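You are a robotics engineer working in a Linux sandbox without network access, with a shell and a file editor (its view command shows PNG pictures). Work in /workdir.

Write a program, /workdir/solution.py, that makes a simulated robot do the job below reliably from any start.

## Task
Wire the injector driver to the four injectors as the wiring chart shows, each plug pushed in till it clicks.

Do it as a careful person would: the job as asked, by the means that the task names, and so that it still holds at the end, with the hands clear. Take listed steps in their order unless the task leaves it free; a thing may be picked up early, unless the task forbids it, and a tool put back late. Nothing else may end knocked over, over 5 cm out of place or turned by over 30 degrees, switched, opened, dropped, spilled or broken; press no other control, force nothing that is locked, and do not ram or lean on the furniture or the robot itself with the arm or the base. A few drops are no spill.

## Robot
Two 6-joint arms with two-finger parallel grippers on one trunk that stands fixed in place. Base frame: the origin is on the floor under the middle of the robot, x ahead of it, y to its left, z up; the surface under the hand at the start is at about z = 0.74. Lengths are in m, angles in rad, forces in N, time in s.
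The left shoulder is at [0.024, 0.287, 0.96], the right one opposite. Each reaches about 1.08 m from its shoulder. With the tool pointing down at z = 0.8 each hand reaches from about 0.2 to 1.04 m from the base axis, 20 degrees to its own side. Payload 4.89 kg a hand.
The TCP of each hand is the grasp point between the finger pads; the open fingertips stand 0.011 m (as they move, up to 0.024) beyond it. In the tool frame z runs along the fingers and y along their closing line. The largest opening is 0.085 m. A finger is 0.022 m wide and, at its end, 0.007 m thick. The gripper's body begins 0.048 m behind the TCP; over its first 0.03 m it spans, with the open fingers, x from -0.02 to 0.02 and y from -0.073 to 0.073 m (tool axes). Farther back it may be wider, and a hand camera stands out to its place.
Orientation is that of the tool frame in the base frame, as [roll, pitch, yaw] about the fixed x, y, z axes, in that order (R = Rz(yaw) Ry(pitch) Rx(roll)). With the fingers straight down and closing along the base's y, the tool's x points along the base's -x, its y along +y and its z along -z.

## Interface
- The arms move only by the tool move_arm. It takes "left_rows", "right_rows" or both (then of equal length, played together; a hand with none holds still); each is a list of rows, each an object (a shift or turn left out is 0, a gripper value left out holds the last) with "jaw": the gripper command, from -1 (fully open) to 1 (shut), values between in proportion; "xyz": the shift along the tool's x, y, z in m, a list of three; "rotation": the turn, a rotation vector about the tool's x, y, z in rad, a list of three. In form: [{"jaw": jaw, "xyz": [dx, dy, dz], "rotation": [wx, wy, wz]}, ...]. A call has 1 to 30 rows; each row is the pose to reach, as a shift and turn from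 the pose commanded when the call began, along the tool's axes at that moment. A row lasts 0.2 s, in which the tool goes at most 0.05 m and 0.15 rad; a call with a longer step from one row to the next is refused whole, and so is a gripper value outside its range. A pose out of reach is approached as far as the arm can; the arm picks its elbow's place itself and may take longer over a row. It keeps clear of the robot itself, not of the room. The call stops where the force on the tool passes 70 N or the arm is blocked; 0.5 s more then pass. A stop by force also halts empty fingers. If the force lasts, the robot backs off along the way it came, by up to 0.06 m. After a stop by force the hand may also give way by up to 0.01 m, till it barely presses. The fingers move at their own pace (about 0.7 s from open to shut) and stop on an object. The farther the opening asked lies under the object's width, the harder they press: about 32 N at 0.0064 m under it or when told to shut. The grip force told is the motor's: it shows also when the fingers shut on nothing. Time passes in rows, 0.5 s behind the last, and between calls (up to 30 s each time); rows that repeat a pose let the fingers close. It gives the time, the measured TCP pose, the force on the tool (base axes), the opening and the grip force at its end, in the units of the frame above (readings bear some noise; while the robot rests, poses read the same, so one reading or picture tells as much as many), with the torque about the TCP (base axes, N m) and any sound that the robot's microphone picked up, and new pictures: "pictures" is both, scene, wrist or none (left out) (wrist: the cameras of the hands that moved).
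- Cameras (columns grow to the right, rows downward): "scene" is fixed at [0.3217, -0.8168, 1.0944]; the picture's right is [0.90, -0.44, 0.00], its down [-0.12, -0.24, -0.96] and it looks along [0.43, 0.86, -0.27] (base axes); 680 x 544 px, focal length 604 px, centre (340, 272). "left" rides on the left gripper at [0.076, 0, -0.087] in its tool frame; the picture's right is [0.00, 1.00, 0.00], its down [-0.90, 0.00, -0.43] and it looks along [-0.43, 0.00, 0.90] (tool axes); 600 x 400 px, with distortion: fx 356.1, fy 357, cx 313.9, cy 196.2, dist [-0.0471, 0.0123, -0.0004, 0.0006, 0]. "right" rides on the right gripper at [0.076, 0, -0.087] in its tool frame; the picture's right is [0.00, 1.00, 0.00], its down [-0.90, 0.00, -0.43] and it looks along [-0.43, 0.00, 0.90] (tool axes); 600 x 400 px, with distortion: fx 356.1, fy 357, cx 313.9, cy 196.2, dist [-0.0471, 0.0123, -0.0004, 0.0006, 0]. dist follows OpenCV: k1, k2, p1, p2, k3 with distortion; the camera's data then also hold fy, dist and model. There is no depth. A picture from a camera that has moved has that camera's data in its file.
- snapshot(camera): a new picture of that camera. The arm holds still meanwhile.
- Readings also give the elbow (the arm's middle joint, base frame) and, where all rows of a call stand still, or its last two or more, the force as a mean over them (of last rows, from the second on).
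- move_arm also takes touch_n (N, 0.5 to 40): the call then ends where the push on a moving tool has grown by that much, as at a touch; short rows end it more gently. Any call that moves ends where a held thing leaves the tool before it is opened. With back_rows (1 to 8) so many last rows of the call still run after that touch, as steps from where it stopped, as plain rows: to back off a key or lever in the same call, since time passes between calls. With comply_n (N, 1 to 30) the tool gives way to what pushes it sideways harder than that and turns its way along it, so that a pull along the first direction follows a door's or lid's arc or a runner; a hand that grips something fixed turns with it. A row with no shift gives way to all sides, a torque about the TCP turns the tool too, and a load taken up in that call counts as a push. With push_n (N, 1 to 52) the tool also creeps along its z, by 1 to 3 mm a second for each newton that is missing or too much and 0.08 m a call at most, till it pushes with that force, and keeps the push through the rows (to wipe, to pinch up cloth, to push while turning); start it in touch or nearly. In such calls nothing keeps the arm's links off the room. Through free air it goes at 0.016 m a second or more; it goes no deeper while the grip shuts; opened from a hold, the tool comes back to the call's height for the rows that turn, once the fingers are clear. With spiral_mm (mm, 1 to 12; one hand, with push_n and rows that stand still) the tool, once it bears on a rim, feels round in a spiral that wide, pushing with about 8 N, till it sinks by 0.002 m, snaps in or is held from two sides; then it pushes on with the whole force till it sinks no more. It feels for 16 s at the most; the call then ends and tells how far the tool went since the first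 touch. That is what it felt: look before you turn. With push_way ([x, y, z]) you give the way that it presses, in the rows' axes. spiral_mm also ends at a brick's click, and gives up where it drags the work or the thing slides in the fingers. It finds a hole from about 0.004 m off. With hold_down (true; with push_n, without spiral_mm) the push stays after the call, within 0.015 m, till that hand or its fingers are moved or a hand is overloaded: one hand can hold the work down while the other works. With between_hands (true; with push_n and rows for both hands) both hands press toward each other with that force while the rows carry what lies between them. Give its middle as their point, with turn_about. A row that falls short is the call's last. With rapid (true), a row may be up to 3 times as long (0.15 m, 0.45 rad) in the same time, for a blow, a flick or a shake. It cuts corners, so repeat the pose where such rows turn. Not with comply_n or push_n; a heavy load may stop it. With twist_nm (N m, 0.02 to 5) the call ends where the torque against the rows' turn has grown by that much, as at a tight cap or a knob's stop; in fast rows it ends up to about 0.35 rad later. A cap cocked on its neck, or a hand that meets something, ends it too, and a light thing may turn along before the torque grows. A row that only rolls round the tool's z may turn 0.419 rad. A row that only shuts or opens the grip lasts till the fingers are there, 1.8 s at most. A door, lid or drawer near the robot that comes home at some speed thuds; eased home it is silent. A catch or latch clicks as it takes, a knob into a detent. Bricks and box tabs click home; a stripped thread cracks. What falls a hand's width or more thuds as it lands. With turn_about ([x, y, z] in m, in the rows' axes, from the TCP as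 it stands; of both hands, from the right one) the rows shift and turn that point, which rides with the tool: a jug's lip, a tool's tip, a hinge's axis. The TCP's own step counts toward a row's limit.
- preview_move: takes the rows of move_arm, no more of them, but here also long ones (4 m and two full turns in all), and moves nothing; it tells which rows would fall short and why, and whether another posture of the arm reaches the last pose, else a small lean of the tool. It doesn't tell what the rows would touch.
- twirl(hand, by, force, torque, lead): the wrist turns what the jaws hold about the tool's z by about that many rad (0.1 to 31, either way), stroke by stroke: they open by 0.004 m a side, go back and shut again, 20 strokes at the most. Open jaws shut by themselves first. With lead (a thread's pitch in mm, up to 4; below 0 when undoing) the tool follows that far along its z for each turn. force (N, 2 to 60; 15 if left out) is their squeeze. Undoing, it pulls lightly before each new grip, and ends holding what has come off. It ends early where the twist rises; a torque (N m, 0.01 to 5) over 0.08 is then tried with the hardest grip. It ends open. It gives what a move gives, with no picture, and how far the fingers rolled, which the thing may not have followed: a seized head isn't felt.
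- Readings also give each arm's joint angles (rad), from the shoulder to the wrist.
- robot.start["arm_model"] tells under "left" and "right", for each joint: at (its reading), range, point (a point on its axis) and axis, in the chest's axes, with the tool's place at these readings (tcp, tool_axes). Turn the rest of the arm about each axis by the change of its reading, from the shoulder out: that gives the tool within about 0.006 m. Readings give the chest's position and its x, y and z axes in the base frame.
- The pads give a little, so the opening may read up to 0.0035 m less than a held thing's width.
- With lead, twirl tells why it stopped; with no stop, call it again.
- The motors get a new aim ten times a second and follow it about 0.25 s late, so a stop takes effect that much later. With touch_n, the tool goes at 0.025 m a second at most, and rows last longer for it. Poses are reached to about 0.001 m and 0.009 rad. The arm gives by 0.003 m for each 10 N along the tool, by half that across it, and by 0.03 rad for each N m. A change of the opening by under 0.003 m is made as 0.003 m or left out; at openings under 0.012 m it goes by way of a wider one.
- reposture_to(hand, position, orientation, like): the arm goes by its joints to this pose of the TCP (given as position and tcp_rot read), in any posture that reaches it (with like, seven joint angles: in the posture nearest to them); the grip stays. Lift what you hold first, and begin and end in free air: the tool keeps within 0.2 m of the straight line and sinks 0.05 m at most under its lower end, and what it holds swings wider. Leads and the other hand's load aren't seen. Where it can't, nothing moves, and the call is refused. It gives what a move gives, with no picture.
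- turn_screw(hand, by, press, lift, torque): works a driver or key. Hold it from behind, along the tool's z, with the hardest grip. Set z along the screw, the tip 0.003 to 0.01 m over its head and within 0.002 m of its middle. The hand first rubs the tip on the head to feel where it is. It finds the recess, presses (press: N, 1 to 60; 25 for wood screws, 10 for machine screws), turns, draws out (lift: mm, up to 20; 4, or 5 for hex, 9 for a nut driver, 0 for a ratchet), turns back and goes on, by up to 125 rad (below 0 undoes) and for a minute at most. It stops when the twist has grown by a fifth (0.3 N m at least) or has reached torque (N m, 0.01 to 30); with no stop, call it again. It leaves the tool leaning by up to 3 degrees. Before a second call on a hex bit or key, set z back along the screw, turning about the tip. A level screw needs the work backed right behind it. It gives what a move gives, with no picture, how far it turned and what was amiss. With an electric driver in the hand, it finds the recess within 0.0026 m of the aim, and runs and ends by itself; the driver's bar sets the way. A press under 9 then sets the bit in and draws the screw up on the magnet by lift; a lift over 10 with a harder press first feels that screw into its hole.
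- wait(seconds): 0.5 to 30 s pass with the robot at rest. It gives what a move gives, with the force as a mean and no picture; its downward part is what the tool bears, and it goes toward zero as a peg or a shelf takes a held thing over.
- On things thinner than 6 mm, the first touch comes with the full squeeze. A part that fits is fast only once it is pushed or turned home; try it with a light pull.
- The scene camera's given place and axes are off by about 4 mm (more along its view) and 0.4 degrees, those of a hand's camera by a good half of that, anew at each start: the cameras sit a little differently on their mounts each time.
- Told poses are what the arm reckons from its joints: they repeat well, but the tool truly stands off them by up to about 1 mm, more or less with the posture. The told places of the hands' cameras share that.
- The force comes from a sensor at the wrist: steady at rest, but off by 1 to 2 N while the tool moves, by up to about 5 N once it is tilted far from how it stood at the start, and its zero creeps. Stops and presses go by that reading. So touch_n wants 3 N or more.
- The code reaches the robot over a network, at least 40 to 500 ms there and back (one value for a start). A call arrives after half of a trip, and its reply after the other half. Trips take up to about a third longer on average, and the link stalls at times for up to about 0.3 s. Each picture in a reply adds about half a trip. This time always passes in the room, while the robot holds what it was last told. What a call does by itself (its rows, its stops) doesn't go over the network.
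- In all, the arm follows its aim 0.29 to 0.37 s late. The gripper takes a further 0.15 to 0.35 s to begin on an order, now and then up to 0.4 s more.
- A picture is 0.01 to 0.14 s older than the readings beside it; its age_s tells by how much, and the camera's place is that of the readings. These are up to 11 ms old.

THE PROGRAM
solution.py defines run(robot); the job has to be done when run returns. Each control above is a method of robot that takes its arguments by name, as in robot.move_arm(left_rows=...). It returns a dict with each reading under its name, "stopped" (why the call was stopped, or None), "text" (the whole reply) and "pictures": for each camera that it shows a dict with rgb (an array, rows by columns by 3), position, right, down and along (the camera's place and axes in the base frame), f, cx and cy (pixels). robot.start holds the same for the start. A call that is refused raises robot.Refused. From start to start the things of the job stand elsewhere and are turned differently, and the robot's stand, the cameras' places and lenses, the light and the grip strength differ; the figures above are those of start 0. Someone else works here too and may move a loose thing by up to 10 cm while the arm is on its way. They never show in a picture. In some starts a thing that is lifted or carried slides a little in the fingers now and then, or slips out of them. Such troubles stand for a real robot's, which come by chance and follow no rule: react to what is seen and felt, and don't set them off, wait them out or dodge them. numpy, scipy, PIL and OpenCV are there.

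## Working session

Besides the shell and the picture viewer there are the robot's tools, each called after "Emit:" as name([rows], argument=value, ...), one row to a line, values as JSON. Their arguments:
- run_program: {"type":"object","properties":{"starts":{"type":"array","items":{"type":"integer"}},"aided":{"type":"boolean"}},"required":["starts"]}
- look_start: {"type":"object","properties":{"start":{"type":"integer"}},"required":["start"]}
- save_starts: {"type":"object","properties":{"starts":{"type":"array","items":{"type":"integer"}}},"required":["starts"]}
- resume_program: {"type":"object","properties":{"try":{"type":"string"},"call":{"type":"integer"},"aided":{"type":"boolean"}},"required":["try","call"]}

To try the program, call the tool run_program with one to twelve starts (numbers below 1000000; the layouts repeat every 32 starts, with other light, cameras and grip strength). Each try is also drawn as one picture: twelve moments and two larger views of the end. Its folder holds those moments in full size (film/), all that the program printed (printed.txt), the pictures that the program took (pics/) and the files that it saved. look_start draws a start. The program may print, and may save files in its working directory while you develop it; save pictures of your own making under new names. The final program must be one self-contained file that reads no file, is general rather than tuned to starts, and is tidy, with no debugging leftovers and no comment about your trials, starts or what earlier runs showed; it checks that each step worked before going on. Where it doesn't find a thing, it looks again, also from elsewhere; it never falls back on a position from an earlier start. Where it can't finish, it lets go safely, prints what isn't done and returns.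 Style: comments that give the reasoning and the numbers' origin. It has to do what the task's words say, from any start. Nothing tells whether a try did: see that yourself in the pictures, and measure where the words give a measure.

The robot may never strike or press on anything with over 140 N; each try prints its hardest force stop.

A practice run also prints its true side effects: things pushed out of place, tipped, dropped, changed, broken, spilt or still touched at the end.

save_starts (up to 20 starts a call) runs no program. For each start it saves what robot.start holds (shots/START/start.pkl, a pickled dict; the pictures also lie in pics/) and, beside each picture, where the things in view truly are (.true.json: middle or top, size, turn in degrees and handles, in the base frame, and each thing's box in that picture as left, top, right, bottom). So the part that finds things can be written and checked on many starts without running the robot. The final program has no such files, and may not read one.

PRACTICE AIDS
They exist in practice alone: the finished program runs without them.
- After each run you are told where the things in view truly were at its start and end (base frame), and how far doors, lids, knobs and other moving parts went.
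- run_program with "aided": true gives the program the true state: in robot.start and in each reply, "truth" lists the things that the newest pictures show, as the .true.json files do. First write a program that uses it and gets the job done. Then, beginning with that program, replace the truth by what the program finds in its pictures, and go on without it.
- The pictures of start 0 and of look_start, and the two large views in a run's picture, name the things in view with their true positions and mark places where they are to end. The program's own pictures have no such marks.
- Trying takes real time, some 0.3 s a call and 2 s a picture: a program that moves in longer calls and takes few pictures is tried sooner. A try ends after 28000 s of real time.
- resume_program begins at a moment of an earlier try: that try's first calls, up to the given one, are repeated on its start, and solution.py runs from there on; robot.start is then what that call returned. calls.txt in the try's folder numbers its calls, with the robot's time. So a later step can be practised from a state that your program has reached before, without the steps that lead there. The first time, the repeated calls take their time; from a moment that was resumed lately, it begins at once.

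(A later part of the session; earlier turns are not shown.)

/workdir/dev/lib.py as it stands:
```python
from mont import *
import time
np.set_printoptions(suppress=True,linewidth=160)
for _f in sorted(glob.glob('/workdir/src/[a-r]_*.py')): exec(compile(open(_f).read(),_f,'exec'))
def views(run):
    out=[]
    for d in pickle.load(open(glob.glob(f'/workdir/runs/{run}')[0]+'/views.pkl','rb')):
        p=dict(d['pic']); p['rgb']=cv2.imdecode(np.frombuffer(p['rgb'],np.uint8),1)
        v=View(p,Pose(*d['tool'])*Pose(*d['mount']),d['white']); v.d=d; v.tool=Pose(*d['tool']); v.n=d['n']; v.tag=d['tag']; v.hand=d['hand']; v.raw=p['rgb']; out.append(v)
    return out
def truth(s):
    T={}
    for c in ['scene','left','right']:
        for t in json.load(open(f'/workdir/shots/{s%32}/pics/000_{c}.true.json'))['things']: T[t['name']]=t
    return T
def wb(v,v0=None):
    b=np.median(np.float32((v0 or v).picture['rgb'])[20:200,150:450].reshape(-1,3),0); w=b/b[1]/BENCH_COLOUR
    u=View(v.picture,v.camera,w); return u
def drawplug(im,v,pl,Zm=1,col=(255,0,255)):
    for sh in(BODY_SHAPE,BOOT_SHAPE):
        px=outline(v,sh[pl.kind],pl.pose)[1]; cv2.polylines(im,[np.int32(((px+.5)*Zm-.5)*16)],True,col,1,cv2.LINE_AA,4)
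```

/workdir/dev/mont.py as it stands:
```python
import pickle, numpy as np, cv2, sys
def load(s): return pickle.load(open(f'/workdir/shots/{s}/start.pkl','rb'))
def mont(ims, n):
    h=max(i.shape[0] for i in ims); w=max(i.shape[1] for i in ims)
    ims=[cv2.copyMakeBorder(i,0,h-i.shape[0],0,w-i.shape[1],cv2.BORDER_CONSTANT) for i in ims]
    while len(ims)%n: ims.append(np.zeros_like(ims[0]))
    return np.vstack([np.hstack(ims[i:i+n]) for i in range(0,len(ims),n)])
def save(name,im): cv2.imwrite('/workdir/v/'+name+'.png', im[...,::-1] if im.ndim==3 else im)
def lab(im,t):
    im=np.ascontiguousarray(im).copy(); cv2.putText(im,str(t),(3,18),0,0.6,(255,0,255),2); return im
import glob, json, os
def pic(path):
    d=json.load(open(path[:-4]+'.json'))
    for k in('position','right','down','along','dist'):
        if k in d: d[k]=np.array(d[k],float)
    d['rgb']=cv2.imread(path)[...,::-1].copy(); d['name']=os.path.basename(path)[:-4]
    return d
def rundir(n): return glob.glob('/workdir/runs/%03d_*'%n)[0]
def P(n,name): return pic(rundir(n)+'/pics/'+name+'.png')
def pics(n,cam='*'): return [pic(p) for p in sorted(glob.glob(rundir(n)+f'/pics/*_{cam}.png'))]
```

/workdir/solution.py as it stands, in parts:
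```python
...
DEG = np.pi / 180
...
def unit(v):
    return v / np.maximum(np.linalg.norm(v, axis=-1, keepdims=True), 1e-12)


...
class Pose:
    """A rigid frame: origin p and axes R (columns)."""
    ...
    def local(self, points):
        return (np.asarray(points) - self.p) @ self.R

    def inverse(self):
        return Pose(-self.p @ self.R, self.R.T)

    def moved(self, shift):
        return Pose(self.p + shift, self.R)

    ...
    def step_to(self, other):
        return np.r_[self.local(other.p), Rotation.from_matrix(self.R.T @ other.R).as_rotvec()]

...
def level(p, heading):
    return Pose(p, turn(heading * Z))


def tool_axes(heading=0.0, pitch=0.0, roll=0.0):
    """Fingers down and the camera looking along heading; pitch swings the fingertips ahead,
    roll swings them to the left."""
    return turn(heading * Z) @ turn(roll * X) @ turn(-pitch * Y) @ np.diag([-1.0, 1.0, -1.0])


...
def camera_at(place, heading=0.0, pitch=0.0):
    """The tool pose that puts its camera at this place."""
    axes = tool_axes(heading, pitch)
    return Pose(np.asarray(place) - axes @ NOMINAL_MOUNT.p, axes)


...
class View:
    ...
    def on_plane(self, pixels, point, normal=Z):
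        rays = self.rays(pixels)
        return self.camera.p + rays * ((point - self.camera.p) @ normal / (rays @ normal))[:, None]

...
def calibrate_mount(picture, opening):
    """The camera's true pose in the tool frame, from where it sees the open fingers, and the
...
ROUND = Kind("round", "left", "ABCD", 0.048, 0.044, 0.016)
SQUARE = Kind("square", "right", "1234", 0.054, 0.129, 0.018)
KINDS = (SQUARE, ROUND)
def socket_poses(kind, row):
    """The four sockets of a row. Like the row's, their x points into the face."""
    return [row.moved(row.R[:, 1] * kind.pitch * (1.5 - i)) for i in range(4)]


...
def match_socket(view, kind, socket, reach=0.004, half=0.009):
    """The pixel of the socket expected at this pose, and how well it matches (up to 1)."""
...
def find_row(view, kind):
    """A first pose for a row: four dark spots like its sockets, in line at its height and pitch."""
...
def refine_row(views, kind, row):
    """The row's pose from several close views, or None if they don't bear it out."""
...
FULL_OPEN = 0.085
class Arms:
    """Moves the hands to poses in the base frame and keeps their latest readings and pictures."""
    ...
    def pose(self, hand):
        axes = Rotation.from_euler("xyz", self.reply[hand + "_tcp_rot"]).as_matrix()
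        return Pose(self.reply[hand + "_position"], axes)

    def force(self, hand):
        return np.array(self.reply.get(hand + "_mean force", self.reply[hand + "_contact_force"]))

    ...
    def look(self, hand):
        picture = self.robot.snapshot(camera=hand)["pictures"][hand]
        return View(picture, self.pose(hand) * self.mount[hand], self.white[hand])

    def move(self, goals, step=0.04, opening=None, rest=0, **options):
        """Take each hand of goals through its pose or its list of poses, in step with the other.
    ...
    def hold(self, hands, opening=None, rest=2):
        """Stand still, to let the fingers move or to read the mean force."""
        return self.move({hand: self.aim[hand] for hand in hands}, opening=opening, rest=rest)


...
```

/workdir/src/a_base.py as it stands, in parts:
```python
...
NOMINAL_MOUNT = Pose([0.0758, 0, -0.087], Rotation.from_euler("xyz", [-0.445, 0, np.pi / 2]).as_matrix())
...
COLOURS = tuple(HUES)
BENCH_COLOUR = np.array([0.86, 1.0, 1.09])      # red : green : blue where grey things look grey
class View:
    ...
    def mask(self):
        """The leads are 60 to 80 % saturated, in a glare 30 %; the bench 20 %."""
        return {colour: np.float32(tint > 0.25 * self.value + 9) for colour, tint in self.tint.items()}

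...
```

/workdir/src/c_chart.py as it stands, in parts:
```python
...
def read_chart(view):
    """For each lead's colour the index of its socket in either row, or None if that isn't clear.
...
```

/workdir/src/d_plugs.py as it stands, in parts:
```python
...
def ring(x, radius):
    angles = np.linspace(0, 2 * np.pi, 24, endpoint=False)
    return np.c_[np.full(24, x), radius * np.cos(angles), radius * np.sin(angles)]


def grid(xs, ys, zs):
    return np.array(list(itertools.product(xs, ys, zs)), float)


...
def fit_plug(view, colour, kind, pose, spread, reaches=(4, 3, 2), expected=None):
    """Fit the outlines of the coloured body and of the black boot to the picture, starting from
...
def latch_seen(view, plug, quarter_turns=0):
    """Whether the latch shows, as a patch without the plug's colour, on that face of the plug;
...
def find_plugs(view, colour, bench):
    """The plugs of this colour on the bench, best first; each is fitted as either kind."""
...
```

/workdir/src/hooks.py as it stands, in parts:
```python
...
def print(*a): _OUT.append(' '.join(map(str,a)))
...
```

View /workdir/v/a.png

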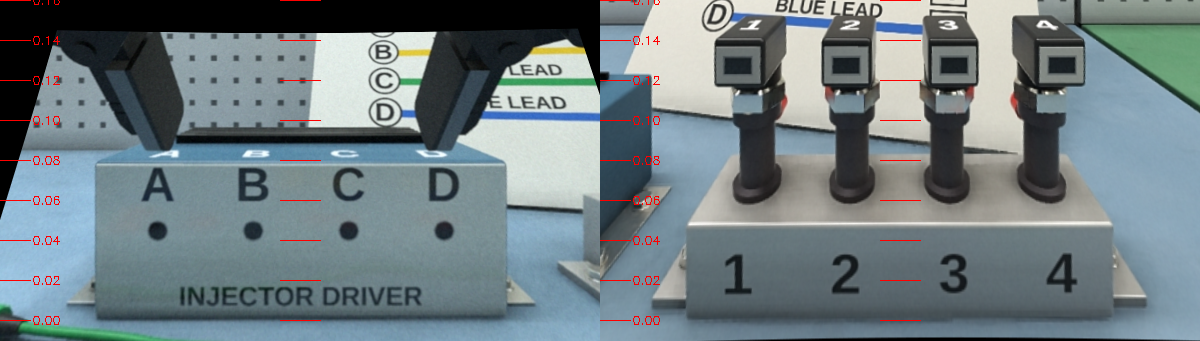

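```bash
cd /workdir/src && cat > e_site.py <<'E'
# ---------------------------------------------------------------- the work place

LEAD_LENGTH = 0.515         # between the middles of a lead's plugs when it lies straight
PAD_HALF, PAD_THICKNESS = 0.011, 0.008

# Boxes (back, half width, top) behind each row's face: the housing or rail, and its bolted foot.
FIXTURES = {ROUND: [(0.1, 0.104, 0.08), (0.1, 0.125, 0.012)],
            SQUARE: [(0.07, 0.107, 0.049), (0.07, 0.095, 0.142), (0.07, 0.13, 0.012)]}


def tip_reach(opening):
    """How far the fingertips stand beyond the TCP. They swing on links 57.5 mm long, from the
    11 mm told for the open hand to the 24 mm told as the most."""
    return np.sqrt(0.0575 ** 2 - (opening / 2 - 0.0057) ** 2) - 0.0333


def gripper_hull(opening):
    """Points all over the outside of the fingers, knuckles, wrist and camera (tool frame)."""
    tip, pad = tip_reach(opening), opening / 2 + PAD_THICKNESS
    edge = np.array([(PAD_HALF, pad, tip), (PAD_HALF, pad, tip - 0.018), (0.014, pad + 0.012, tip - 0.038),
                     (0.02, pad + 0.023, tip - 0.05), (0.02, 0.066, -0.07)])
    edge = np.linspace(edge[:-1], edge[1:], 8).reshape(-1, 3)
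    wrist = [ring(z, radius)[::2, ::-1] for z, radius in np.linspace((-0.07, 0.04), (-0.16, 0.046), 7)]
    camera = grid([0.06, 0.08, 0.1], [-0.02, 0.02], [-0.12, -0.1, -0.08])
    return np.vstack([edge * signs for signs in grid([-1, 1], [-1, 1], [1])] + wrist + [camera])


class Site:
    """The fixed things. The frame lies on the bench, midway between the outermost sockets; its x
    points into their faces."""

    def __init__(self, rows):
        self.rows, self.wiring = rows, None
        self.bench = np.mean([row.p[2] - kind.height for kind, row in rows.items()])
        middle = (socket_poses(ROUND, rows[ROUND])[0].p + socket_poses(SQUARE, rows[SQUARE])[-1].p) / 2
        self.frame = level([*middle[:2], self.bench], np.mean([row.heading for row in rows.values()]))

    def socket(self, colour, kind):
        return socket_poses(kind, self.rows[kind])[self.wiring[colour][kind]]

    def seat(self, colour, kind, out=0.0):
        """The pose of a plug that is home, or that far short of it."""
        return self.socket(colour, kind) * Pose(-(BODY[kind] + out) * X)

    def clearance(self, points, plugged=()):
        """The least distance of the points from the fixtures, the things behind them and the
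        plugs (colour, kind) that stand in their sockets."""
        boxes = [(self.frame, [0.12, -1, 0], [1, 1, 1])]
        for kind, row in self.rows.items():
            boxes += [(row, [0, -half, -1], [back, half, top - kind.height]) for back, half, top in FIXTURES[kind]]
        boxes += [(self.socket(*end), [-0.045, -0.009, -0.009], [0, 0.009, 0.009]) for end in plugged]
        return min(np.linalg.norm(frame.local(points) - frame.local(points).clip(low, high), axis=1).min()
                   for frame, low, high in boxes)

    def loop(self, colour):
        """The ground plan of a wired lead. It is stiff, so it leaves both sockets straight and
        stands out in a smooth bow: a Bezier curve as long as the lead."""
        first, last = (self.seat(colour, kind).p for kind in KINDS)
        t = np.linspace(0, 1, 25)[:, None]
        for bulge in np.arange(0.05, 0.4, 0.005):
            curve = first + (last - first) * t * t * (3 - 2 * t) - 3 * t * (1 - t) * bulge * self.frame.R[:, 0]
            if np.linalg.norm(np.diff(curve, axis=0), axis=1).sum() > LEAD_LENGTH:
                break
        return np.float32(curve[:, :2])

    def cover(self, point, colours):
        """How far inside the bows of these leads a point lies; negative outside them."""
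        return max((cv2.pointPolygonTest(self.loop(colour), (point[0], point[1]), True) for colour in colours), default=-1)


E
cat > f_layout.py <<'E'
# ---------------------------------------------------------------- how the leads lie

def loose_plugs(views, colour, bench, kinds):
    """The plugs of these kinds and this colour that the views show on the bench, by kind."""
    spots = []      # the sightings of each plug
    for view in views:
        for fits in find_plugs(view, colour, bench):
            spot = next((spot for spot in spots
                         if np.linalg.norm(spot[0][1][ROUND].pose.p - fits[ROUND].pose.p) < 0.015), None)
            if spot is None:
                spots.append(spot := [])
            spot.append((view, fits))

    def best(spot, kind):
        return min((fits[kind] for _, fits in spot), key=lambda plug: plug.misfit)

    def merit(spot, kind):
        if spot is None:
            return 0
        latch = any(latch_seen(view, fits[SQUARE]) for view, fits in spot)
        return 2 - best(spot, kind).misfit + 0.1 * len(spot) + 0.3 * (latch == (kind is SQUARE))

    choice = max(itertools.permutations(spots + [None] * len(kinds), len(kinds)),
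                 key=lambda choice: sum(map(merit, choice, kinds)))
    return {kind: best(spot, kind) for spot, kind in zip(choice, kinds) if spot}


def times_over(view, upper, lower):
    """How often the view shows one lead lying over another: it cuts that one's picture in two."""
    def pieces(mask):
        return ndimage.label(cv2.dilate(mask, np.ones((3, 3))), np.ones((3, 3)))[0]

    apart, joined = pieces(view.mask[lower]), pieces(view.mask[lower] + view.mask[upper])
    large = (np.bincount(apart.ravel()) > 150)[apart] & (apart > 0)
    return len(np.unique(apart[large])) - len(np.unique(joined[large]))


E
cat > n_work.py <<'E'
# ---------------------------------------------------------------- the job

class Setback(Exception):
    """A step didn't work."""


SIDE = {ROUND: 1, SQUARE: -1}       # where each end belongs, along the site's y
TRAVEL = 0.21                       # height of the TCP over the bench that clears the injectors


@dataclass
class Grip:
    """A way to take a plug that lies on the bench."""
    back: float         # from the middle of its body to the middle of the pads
    width: float        # of the plug there
    roll: float = 0.0
    tips: float = 0.002     # height of the fingertips over the bench

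    @property
    def opening(self):
        return self.width + 0.011

    def tool(self, plug, bench, opening):
        axes = tool_axes(plug.heading, 0, self.roll)
        height = bench + self.tips + (opening / 2 + PAD_THICKNESS) * abs(np.sin(self.roll))
        middle = plug(-self.back * X)
        return Pose(middle + axes[:, 2] * ((height - middle[2]) / axes[2, 2] - tip_reach(opening)), axes)


class Job:
    def __init__(self, robot):
        self.arms = Arms(robot)
        self.site = None
        self.plugged = set()    # (colour, kind)
        self.held = {}          # by kind: the plug's pose in the tool frame

    # ------------------------------------------------------------ looking

    def look_from(self, goals):
        self.arms.move(goals, rest=1, opening=dict.fromkeys(goals, FULL_OPEN))
        return {hand: self.arms.look(hand) for hand in goals}

    def viewpoint(self, place, pitch):
        return camera_at(self.site.frame(place), self.site.frame.heading, pitch * DEG)

    def survey(self):
        arms = self.arms
        first = self.look_from({'left':camera_at([0.50,0.10,1.05],0,32*DEG),'right':camera_at([0.50,-0.22,1.08],0,35*DEG)})
        rows = {kind: find_row(first[kind.hand], kind) for kind in KINDS}
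        self.site = Site(rows)
        views = self.look_from({kind.hand: self.viewpoint([-0.26, 0.2 * SIDE[kind], 0.3], -10) for kind in KINDS})
        for hand, view in views.items():
            arms.mount[hand], quality = calibrate_mount(view.picture, arms.opening(hand))
            bench = np.median(view.rgb[100:300, 200:420].reshape(-1, 3), 0)
            arms.white[hand] = bench / bench[1] / BENCH_COLOUR
            print("  mount", hand, quality)
        close = [self.look_from({k.hand: camera_at(rows[k]([-back, 0, up]), rows[k].heading, pitch * DEG) for k in KINDS})
                 for back, up, pitch in ((0.13, 0.17, 15), (0.17, 0.08, 42))]
        rows = {k: refine_row([v[k.hand] for v in close], k, rows[k]) for k in KINDS}
        self.site = Site(rows)
        for k in KINDS: print('  ROW',k.name,rows[k].p.round(4).tolist(),round(rows[k].heading,4))
        arms.move({"left": self.viewpoint([-0.2, 0.3, 0.36], -10), "right": self.viewpoint([-0.08, -0.05, 0.3], 45)}, rest=1)
        self.site.wiring = read_chart(arms.look("right"))

    def overview(self):
        return [view for ahead in (-0.12, -0.24) for view in self.look_from(
            {kind.hand: self.viewpoint([ahead, 0.18 * SIDE[kind], 0.36], -8) for kind in KINDS}).values()]

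    # ------------------------------------------------------------ handling

    def reach(self, plugs, grips):
        """Bring the open fingers round the plugs. Each is sighted again from close above."""
        arms, bench = self.arms, self.site.bench
        opening = {kind.hand: grips[kind].opening for kind in plugs}

        def tools(short=0.0):
            return {kind.hand: grips[kind].tool(plug.pose, bench, grips[kind].opening) * Pose(-short * Z)
                    for kind, plug in plugs.items()}

        arms.move({hand: [pose.moved((bench + TRAVEL - pose.p[2]) * Z), pose] for hand, pose in tools(0.06).items()},
                  opening=opening, rest=2)
        for kind, plug in plugs.items():
            plugs[kind] = fit_plug(arms.look(kind.hand), plug.colour, kind, plug.pose, LYING, (8, 4, 2))
            print("  hover", plug.colour, kind.name, round(plugs[kind].quality, 2), (plug.pose.step_to(plugs[kind].pose) * 1e3).round(1))
            if plugs[kind].quality < 0.5:
                raise Setback("the plug isn't where it was")
        arms.move(tools(0.03))
        if not arms.move(tools(), touch_n=8):
            raise Setback("something is in the fingers' way")

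    def sight_held(self, colour, kind):
        view = self.arms.look(kind.hand)
        tool = self.arms.pose(kind.hand)
        plug = fit_plug(view, colour, kind, tool * self.held[kind], np.array([0.003, 0.0003, 0.001, 0.01, 0.08, 0.01]), (10, 5, 3, 2))
        print("  held", colour, kind.name, round(plug.quality, 2), (self.held[kind].step_to(tool.inverse() * plug.pose) * 1e3).round(1), latch_seen(view, plug))
        self.held[kind] = tool.inverse() * plug.pose
        return view

    def check_hold(self):
        for kind in self.held:
            if abs(self.arms.opening(kind.hand) - kind.width) > 0.004:
                raise Setback(f"the {kind.name} plug isn't in the fingers")

    def take(self, plugs):
        arms = self.arms
        grips = {kind: Grip(0.003, kind.width) for kind in plugs}
        self.reach(plugs, grips)
        hands = [kind.hand for kind in plugs]
        arms.hold(hands, dict.fromkeys(hands, 0))
        for kind, plug in plugs.items():
            self.held[kind] = Pose(arms.pose(kind.hand).local(plug.pose.p) * [1, 0, 1], tool_axes().T)
        self.check_hold()

    def bring(self, goals, **options):
        """Move the held plugs to these poses."""
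        done = self.arms.move({kind.hand: pose * self.held[kind].inverse() for kind, pose in goals.items()}, **options)
        self.check_hold()
        return done

    def where(self, kind):
        return self.arms.pose(kind.hand) * self.held[kind]

    def carry(self, colour):
        frame = self.site.frame
        inward = 0.004 * unit(self.where(SQUARE).p - self.where(ROUND).p)
        self.bring({kind: self.where(kind).moved(0.05 * Z + SIDE[kind] * inward) for kind in KINDS}, step=0.02)
        for height in (0.08, 0.22):
            self.bring({kind: frame * level([-0.26, 0.25 * SIDE[kind], height], SIDE[kind] * np.pi / 2) for kind in KINDS}, step=0.025)
        across = frame.local(self.site.socket(colour, SQUARE).p)[1]
        self.bring({SQUARE: frame * level([-0.07, across, 0.22], 0), ROUND: frame * level([-0.07, across + 0.34, 0.2], 0)}, step=0.025)

    def insert(self, colour, kind):
        arms, site, hand = self.arms, self.site, kind.hand
        socket = site.socket(colour, kind)
        self.bring({kind: site.seat(colour, kind, NOSE + 0.02)}, step=0.02)
        self.bring({kind: site.seat(colour, kind, NOSE + 0.01)}, rest=1)
        view = self.sight_held(colour, kind)
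        pixel, score = match_socket(view, kind, socket, half=0.0065)
        seen = view.on_plane(pixel, socket.p, socket.R[:, 0])[0]
        print("  socket", round(score, 2), (socket.local(seen) * 1e3).round(1))
        self.bring({kind: site.seat(colour, kind, NOSE + 0.002)}, rest=2)
        idle = arms.force(hand)
        arms.sounds.clear()
        way = arms.aim[hand].R.T @ socket.R[:, 0]
        arms.move({hand: arms.aim[hand]}, rest=3, push_n=24, push_way=way.tolist(), spiral_mm=4)
        print("  in", (site.seat(colour, kind).step_to(self.where(kind)) * 1e3).round(1), arms.sounds)
        if not any("snap" in sound for sound in arms.sounds):
            raise Setback("no click")
        arms.hold([hand], {hand: kind.width + 0.012})
        del self.held[kind]
        self.plugged.add((colour, kind))
        view = arms.look(hand)
        arms.move({hand: arms.aim[hand].moved(-0.004 * socket.R[:, 0] + 0.03 * Z)})
        arms.move({hand: [arms.aim[hand].moved((site.bench + 0.24 - arms.aim[hand].p[2]) * Z), self.viewpoint([-0.12, 0.28 * SIDE[kind], 0.36], -8)]})

    def work(self):
        self.survey()
        site = self.site
        for _ in range(4):
            views = self.overview()
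            left = [c for c in COLOURS if (c, ROUND) not in self.plugged]
            plugs = {c: loose_plugs(views, c, site.bench, KINDS) for c in left}
            over = {(a, b): sum(times_over(v, a, b) for v in views) for a, b in itertools.permutations(left, 2)}
            print("  over", {k: v for k, v in over.items() if v})
            colour = min(left, key=lambda c: (sum(over[a, c] for a in left if a != c), -plugs[c][SQUARE].pose.p[1]))
            self.take(plugs[colour])
            self.carry(colour)
            for kind in KINDS:
                self.insert(colour, kind)
            print(colour, "done")
        self.overview()


def run(robot):
    try:
        Job(robot).work()
    except Setback as e:
        print("SETBACK", e)
E
cat > ../build.sh <<'E'
#!/bin/bash
cd /workdir/src && cat [a-r]_*.py $1 hooks.py > ../solution.py && python -m py_compile ../solution.py
E
chmod +x ../build.sh; ../build.sh; python --version
```

```text
Python 3.13.15
```

Emit:
run_program(starts=[9,7])

```text
start 9: the program crashed; ended at 17 s after 12 calls; force stops 0; side effects: none; picture: runs/007_start9/film.png
truly, at the start (base frame, m): red injector lead middle [0.682, -0.013, 0.743]; red round plug middle [0.618, 0.237, 0.748], turned 14.0 degrees; red square plug middle [0.757, -0.259, 0.748], turned -160.0 degrees; yellow injector lead middle [0.626, -0.156, 0.743]; yellow round plug middle [0.609, 0.101, 0.748], turned 4.0 degrees; yellow square plug middle [0.642, -0.413, 0.748], turned -176.0 degrees; green injector lead middle [0.755, -0.047, 0.743]; green round plug middle [0.698, 0.204, 0.748], turned 13.0 degrees; green square plug middle [0.81, -0.298, 0.748], turned -167.0 degrees; blue injector lead middle [0.743, -0.147, 0.744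]; blue round plug middle [0.765, 0.11, 0.748], turned -5.0 degrees; blue square plug middle [0.729, -0.403, 0.748], turned -180.0 degrees
truly, at the end (base frame, m): red injector lead middle [0.682, -0.013, 0.743]; red square plug middle [0.757, -0.259, 0.748], turned -160.0 degrees; yellow injector lead middle [0.626, -0.156, 0.743]; yellow round plug middle [0.609, 0.101, 0.748], turned 4.0 degrees; yellow square plug middle [0.642, -0.413, 0.748], turned -176.0 degrees; green injector lead middle [0.755, -0.047, 0.743]; green round plug middle [0.698, 0.204, 0.748], turned 13.0 degrees; green square plug middle [0.81, -0.298, 0.748], turned -167.0 degrees; blue injector lead middle [0.743, -0.147, 0.744]; blue round plug middle [0.765, 0.11, 0.748], turned -5.0 degrees; blue square plug middle [0.729, -0.403, 0.748], turned -180.0 degrees; wiring chart middle [1.112, -0.01, 0.873], turned -108.0 degrees
~~~~~~~~~~~~~^^
  File "solution.py", line 889, in work
    self.survey()
    ~~~~~~~~~~~^^
  File "solution.py", line 792, in survey
    self.site = Site(rows)
                ~~~~^^^^^^
  File "solution.py", line 589, in __init__
    self.bench = np.mean([row.p[2] - kind.height for kind, row in rows.items()])
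                          ^^^^^
AttributeError: 'NoneType' object has no attribute 'p'
 | cpu 3
Traceback (most recent call last):
  File "solution.py", line 939, in run
    try: _run0(robot)
         ~~~~~^^^^^^^
  File "solution.py", line 908, in run
    Job(robot).work()
    ~~~~~~~~~~~~~~~^^
  File "solution.py", line 889, in work
    self.survey()
    ~~~~~~~~~~~^^
  File "solution.py", line 792, in survey
    self.site = Site(rows)
                ~~~~^^^^^^
  File "solution.py", line 589, in __init__
    self.bench = np.mean([row.p[2] - kind.height for kind, row in rows.items()])
                          ^^^^^
AttributeError: 'NoneType' object has no attribute 'p'

start 7: the program ran to its end; ended at 52 s after 35 calls; force stops 0; side effects: wr green lead a is still touched; wr green lead b is still touched; picture: runs/007_start7/film.png
truly, at the start (base frame, m): red injector lead middle [0.759, 0.063, 0.743]; red round plug middle [0.774, 0.32, 0.748], turned -4.0 degrees; red square plug middle [0.734, -0.191, 0.748], turned 173.0 degrees; yellow injector lead middle [0.682, -0.051, 0.743]; yellow round plug middle [0.639, 0.202, 0.748], turned 7.0 degrees; yellow square plug middle [0.728, -0.303, 0.748], turned -172.0 degrees; green injector lead middle [0.696, 0.016, 0.746]; green round plug middle [0.65, 0.262, 0.748], turned 0.0 degrees; green square plug middle [0.79, -0.22, 0.748], turned -163.0 degrees; blue injector lead middle [0.693, 0.043, 0.744]; blue round plug middle [0.725, 0.297, 0.748], turned -2.0 degrees; blue square plug middle [0.67, -0.211, 0.748], turned -175.0 degrees; yellow inlet cap middle [0.783, 0.565, 0.749], turned -90.0 degrees; red outlet cap middle [0.725, 0.62, 0.752], turned -90.0 degrees; red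 outlet cap middle [0.783, 0.62, 0.752], turned -90.0 degrees; brass restrictor middle [0.858, 0.589, 0.757], turned -90.0 degrees
truly, at the end (base frame, m): red injector lead middle [0.759, 0.063, 0.743]; red round plug middle [0.774, 0.32, 0.748], turned -4.0 degrees; red square plug middle [0.734, -0.191, 0.748], turned 173.0 degrees; yellow injector lead middle [0.682, -0.051, 0.743]; yellow round plug middle [0.639, 0.202, 0.748], turned 7.0 degrees; yellow square plug middle [0.728, -0.303, 0.748], turned -172.0 degrees; green injector lead middle [0.725, -0.074, 0.875]; green round plug middle [0.793, 0.099, 0.94], turned -90.0 degrees; green square plug middle [0.847, -0.241, 0.87], turned -91.0 degrees; blue injector lead middle [0.693, 0.043, 0.744]; blue round plug middle [0.725, 0.298, 0.748], turned -2.0 degrees; blue square plug middle [0.67, -0.211, 0.748], turned -176.0 degrees; wiring chart middle [1.102, -0.053, 0.873], turned -102.0 degrees
SETBACK no click | cpu 5
```

```bash
cd /workdir && cat runs/007_start7/log.txt | cut -c1-330; grep -v '#' runs/007_start9/log.txt | head -4
cat > dev/show.py <<'E'
from lib import *
V=views(sys.argv[1]); idx=[int(a) for a in sys.argv[2].split(',')]; sc=float(sys.argv[3]) if len(sys.argv)>3 else 1
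n=int(sys.argv[4]) if len(sys.argv)>4 else (2 if sc>=.9 else 3)
save('a',mont([lab(cv2.resize(V[i].raw,None,fx=sc,fy=sc,interpolation=cv2.INTER_AREA),f'{V[i].n} {V[i].hand[0]}') for i in idx],min(n,len(idx))))
E
cd dev; python show.py 007_start9 2,3,4,5,6,7 0.7
```

```text
  #1 t2 look_from | l [610.0 100.2 1015.9] e[-0.4 0.2 -0.5] a2 F[-0.7 -0.9 0.0] w85.2 | r [612.1 -219.8 1052.4] e[0.1 0.2 0.2] a3 F[-0.5 0.3 -0.4] w85.2
  #2 [view 0 left look_from]
  #3 [view 1 right look_from]
  #4 t7 look_from | r [661.4 -219.0 941.3] e[-0.7 0.0 0.1] a4 F[-0.7 -0.5 0.5] w85.2 | l [662.7 181.1 941.5] e[-0.3 0.1 0.3] a2 F[-0.2 -0.2 0.3] w85.2
  #5 [view 2 right look_from]
  #6 [view 3 left look_from]
  mount right 0.9714285714285714
  mount left 0.9714285714285714
  #7 t9 look_from | r [831.1 -158.8 974.3] e[-0.1 0.4 0.2] a2 F[-0.8 -0.6 -0.9] w85.2 | l [827.0 129.3 890.1] e[-0.4 -0.1 -0.5] a2 F[-1.0 -0.4 0.2] w85.2
  #8 [view 4 right look_from]
  #9 [view 5 left look_from]
  #10 t11 look_from | r [809.7 -158.7 934.9] e[-0.3 0.3 0.3] a2 F[-0.3 0.3 -0.7] w85.2 | l [805.1 129.6 851.2] e[-1.1 0.3 0.1] a1 F[-0.9 -2.8 0.8] w85.2
  #11 [view 6 right look_from]
  #12 [view 7 left look_from]
  ROW square [0.865, -0.1604, 0.8689] -0.0004
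  ROW round [0.8642, 0.1305, 0.7852] 0.0015
  #13 t14 survey | l [723.5 280.4 1001.9] e[-0.4 -0.1 0.5] a4 F[0.4 -0.1 0.0] w85.2 | r [899.3 -69.2 1032.0] e[-0.4 0.2 -0.3] a5 F[-1.1 0.4 -1.6] w85.2
  #14 [view 8 right survey]
  #15 t17 look_from | r [807.4 -199.5 1003.6] e[-0.2 -0.0 0.0] a4 F[0.3 0.8 0.3] w85.2 | l [806.5 160.7 1003.3] e[-0.9 0.2 -0.3] a1 F[-0.3 0.4 0.1] w85.2
  #16 [view 9 right look_from]
  #17 [view 10 left look_from]
  #18 t19 look_from | r [686.8 -199.6 1003.4] e[-0.8 -0.1 -0.2] a4 F[-0.6 -1.0 -0.1] w85.2 | l [687.1 161.0 1003.7] e[-0.3 0.6 0.1] a1 F[1.8 0.0 -0.4] w85.2
  #19 [view 11 right look_from]
  #20 [view 12 left look_from]
  over {('green', 'red'): 4, ('green', 'yellow'): 2, ('green', 'blue'): 4, ('blue', 'yellow'): 4}
  #21 t26 reach | r [791.7 -218.0 826.0] e[0.0 0.3 0.2] a3 F[0.2 -0.3 0.0] w29.2 | l [649.8 260.7 825.7] e[0.2 -0.0 -0.2] a5 F[0.4 -0.2 -0.6] w27.6
  #22 [view 13 right reach]
  hover green square 0.92 [-0.1 -1.7  0.4  1.6 -3.8 -0.5]
  #23 [view 14 left reach]
  hover green round 0.93 [-0.5  0.1  0.1 -0.  63.   6.9]
  #24 t28 reach | r [790.0 -218.3 795.7] e[-0.1 0.4 -0.1] a3 F[-0.2 -0.7 -0.3] w29.2 | l [649.6 260.0 796.5] e[0.1 -0.2 0.6] a1 F[0.3 0.0 0.0] w27.6
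  #25 t30 reach | r [789.9 -218.3 765.7] e[-0.2 0.4 -0.1] a3 F[-0.2 -0.8 -0.3] w29.2 | l [649.6 260.4 766.6] e[0.1 0.2 0.7] a2 F[0.3 0.3 0.2] w27.6
  #26 t32 take | r [789.9 -218.3 765.7] e[-0.2 0.4 -0.1] a3 F[-0.3 -0.8 -0.2] w18.0 | l [649.6 260.3 766.6] e[0.1 0.1 0.7] a2 F[0.0 -0.0 0.3] w16.0
  #27 t33 bring | r [788.8 -214.4 815.4] e[0.0 0.1 -0.3] a0 F[-0.2 -0.1 -1.4] w18.0 | l [650.1 256.7 816.7] e[-0.6 0.2 0.1] a2 F[-0.2 -0.2 -0.7] w16.0
  #28 t36 bring | r [605.0 -265.9 836.8] e[0.3 0.3 -0.5] a3 F[-0.7 0.1 -0.2] w18.0 | l [604.5 227.4 838.7] e[0.1 -0.1 0.1] a2 F[0.8 0.1 -0.4] w16.0
  #29 t38 bring | r [604.0 -265.7 976.8] e[-0.7 0.5 -0.5] a3 F[-0.5 -0.2 -1.3] w18.0 | l [603.8 227.8 979.1] e[-0.6 0.3 0.5] a4 F[0.2 -0.4 0.1] w16.0
  #30 t41 bring | r [790.8 -241.6 977.7] e[-0.5 -0.2 0.4] a2 F[-0.7 0.7 -0.2] w18.0 | l [791.0 98.7 958.5] e[-0.5 0.1 -0.1] a3 F[0.2 -0.4 -0.3] w16.0
  #31 t43 bring | r [819.2 -241.4 885.7] e[0.5 -0.1 -0.2] a4 F[-0.2 0.0 -0.9] w18.0
  #32 t44 bring | r [828.5 -241.4 886.0] e[-0.2 -0.1 0.1] a3 F[0.0 0.2 -0.6] w18.0
  #33 [view 15 right sight_held]
  held green square 0.66 [  0.6  -0.2  -1.1   6.2 -16.5  -3.2] True
  socket 0.98 [ 0.  -0.1 -0.3]
  #34 t46 bring | r [836.0 -241.0 887.1] e[-0.4 0.1 0.1] a4 F[-1.1 0.5 -0.5] w18.0
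  #35 t52 insert | r [847.8 -240.8 888.3] e[11.4 0.3 1.3] a111 F[-12.2 0.1 0.3] w18.0 !! the right tool went since the first touch: [0.0061, 0.0003, 0.0017] stopped in row 4 (right hand): it sank and bears again, or is held from two sides; the commanded pose is now the measured one
  in [ -2.6   0.3   1.    0.2 109.5 -17.3] []
SETBACK no click
  mount right 0.8285714285714286
  mount left 0.9714285714285714
CRASH Traceback (most recent call last):
  File "solution.py", line 939, in run
```

View /workdir/v/a.png

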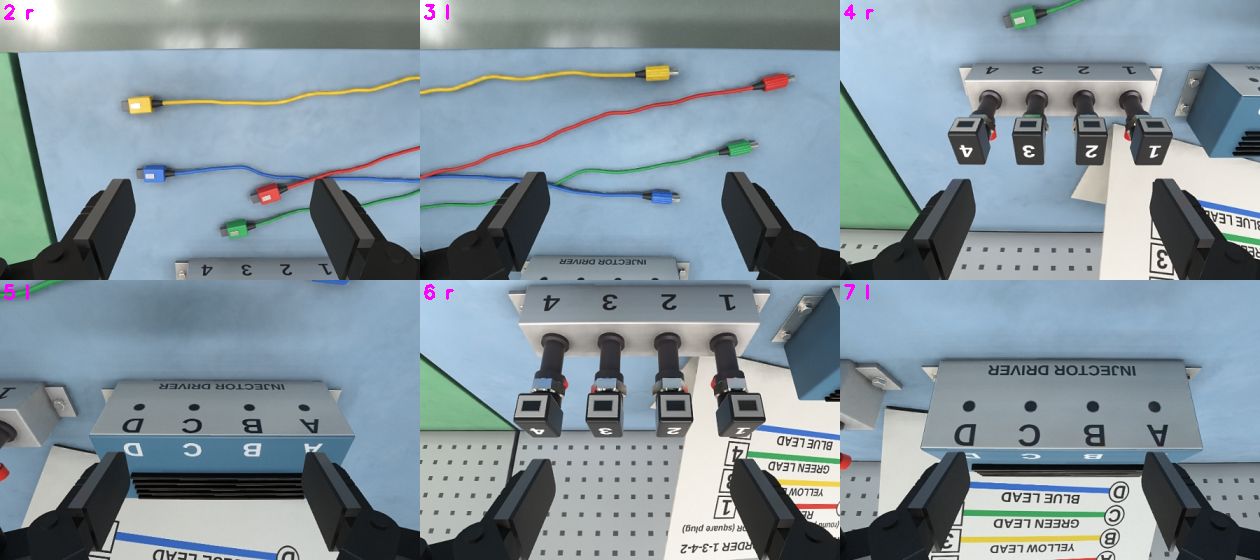

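```bash
cd /workdir && python - <<'E'
import re
p='src/n_work.py'; s=open(p).read()
s=s.replace('''            print("  mount", hand, quality)
''','''            print("  mount", hand, quality)
            first[hand].camera = first[hand].camera * NOMINAL_MOUNT.inverse() * arms.mount[hand]
        rows = {kind: find_row(first[kind.hand], kind) for kind in KINDS}
''')
a=s.index('        way = arms.aim[hand].R.T'); b=s.index('        if not any("snap"')
s=s[:a]+'''        self.bring({kind: site.seat(colour, kind, 0.005)}, step=0.002, rest=2, touch_n=10)
        print("  in", (site.seat(colour, kind).step_to(self.where(kind)) * 1e3).round(1), arms.sounds)
        for out in np.arange(0.002, -0.011, -0.002):
            self.bring({kind: site.seat(colour, kind, out)}, step=0.002, rest=2)
            print("  in", (site.seat(colour, kind).step_to(self.where(kind)) * 1e3).round(1), arms.sounds)
            if arms.sounds: break
        for out in (0, 0.001, 0.002):
            self.bring({kind: site.seat(colour, kind, out)}, step=0.002, rest=2)
            print("  in", (site.seat(colour, kind).step_to(self.where(kind)) * 1e3).round(1), arms.sounds)
'''+s[b:]
open(p,'w').write(s)
E
./build.sh
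```

```text
(no output)
```

Emit:
run_program(starts=[9,7])

```text
start 9: the program ran to its end; ended at 210 s after 120 calls; force stops 2, the hardest at 70 N; side effects: none; picture: runs/008_start9/film.png
truly, at the start (base frame, m): red injector lead middle [0.682, -0.013, 0.743]; red round plug middle [0.618, 0.237, 0.748], turned 14.0 degrees; red square plug middle [0.757, -0.259, 0.748], turned -160.0 degrees; yellow injector lead middle [0.626, -0.156, 0.743]; yellow round plug middle [0.609, 0.101, 0.748], turned 4.0 degrees; yellow square plug middle [0.642, -0.413, 0.748], turned -176.0 degrees; green injector lead middle [0.755, -0.047, 0.743]; green round plug middle [0.698, 0.204, 0.748], turned 13.0 degrees; green square plug middle [0.81, -0.298, 0.748], turned -167.0 degrees; blue injector lead middle [0.743, -0.147, 0.744]; blue round plug middle [0.765, 0.11, 0.748], turned -5.0 degrees; blue square plug middle [0.729, -0.403, 0.748], turned -180.0 degrees
truly, at the end (base frame, m): red injector lead middle [0.746, -0.044, 0.784]; red round plug middle [0.85, 0.102, 0.785], turned -89.0 degrees; red square plug middle [0.85, -0.179, 0.868], turned -91.0 degrees; yellow injector lead middle [0.626, -0.156, 0.743]; yellow round plug middle [0.609, 0.101, 0.748], turned 4.0 degrees; yellow square plug middle [0.642, -0.413, 0.748], turned -176.0 degrees; green injector lead middle [0.755, -0.047, 0.743]; green round plug middle [0.698, 0.204, 0.748], turned 13.0 degrees; green square plug middle [0.81, -0.298, 0.748], turned -167.0 degrees; blue injector lead middle [0.729, -0.143, 0.787]; blue round plug middle [0.851, -0.042, 0.784], turned -90.0 degrees; blue square plug middle [0.85, -0.233, 0.868], turned -90.0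 degrees; wiring chart middle [1.112, -0.01, 0.873], turned -108.0 degrees
red done
blue done
SETBACK something is in the fingers' way | cpu 12

start 7: the program ran to its end; ended at 138 s after 93 calls; force stops 0; side effects: wr red lead a is still touched; wr red lead b is still touched; picture: runs/008_start7/film.png
truly, at the start (base frame, m): red injector lead middle [0.759, 0.063, 0.743]; red round plug middle [0.774, 0.32, 0.748], turned -4.0 degrees; red square plug middle [0.734, -0.191, 0.748], turned 173.0 degrees; yellow injector lead middle [0.682, -0.051, 0.743]; yellow round plug middle [0.639, 0.202, 0.748], turned 7.0 degrees; yellow square plug middle [0.728, -0.303, 0.748], turned -172.0 degrees; green injector lead middle [0.696, 0.016, 0.746]; green round plug middle [0.65, 0.262, 0.748], turned 0.0 degrees; green square plug middle [0.79, -0.22, 0.748], turned -163.0 degrees; blue injector lead middle [0.693, 0.043, 0.744]; blue round plug middle [0.725, 0.297, 0.748], turned -2.0 degrees; blue square plug middle [0.67, -0.211, 0.748], turned -175.0 degrees; yellow inlet cap middle [0.783, 0.565, 0.749], turned -90.0 degrees; red outlet cap middle [0.725, 0.62, 0.752], turned -90.0 degrees; red outlet cap middle [0.783, 0.62, 0.752], turned -90.0 degrees; brass restrictor middle [0.858, 0.589, 0.757], turned -90.0 degrees
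truly, at the end (base frame, m): red injector lead middle [0.729, 0.095, 0.86]; red round plug middle [0.794, 0.261, 0.941], turned -90.0 degrees; red square plug middle [0.843, -0.079, 0.864], turned -90.0 degrees; yellow injector lead middle [0.684, -0.052, 0.743]; yellow round plug middle [0.639, 0.201, 0.748], turned 7.0 degrees; yellow square plug middle [0.727, -0.304, 0.748], turned -173.0 degrees; green injector lead middle [0.76, -0.075, 0.789]; green round plug middle [0.851, 0.106, 0.784], turned -90.0 degrees; green square plug middle [0.851, -0.241, 0.868], turned -91.0 degrees; blue injector lead middle [0.694, 0.043, 0.744]; blue round plug middle [0.725, 0.298, 0.748], turned -2.0 degrees; blue square plug middle [0.669, -0.212, 0.748], turned -178.0 degrees; wiring chart middle [1.102, -0.053, 0.873], turned -102.0 degrees; yellow inlet cap middle [0.783, 0.565, 0.749], turned -90.0 degrees; brass restrictor middle [0.858, 0.589, 0.757], turned -90.0 degrees; copper seal ring middle [0.902, 0.589, 0.764], turned -90.0 degrees
green done
SETBACK no click | cpu 9
```

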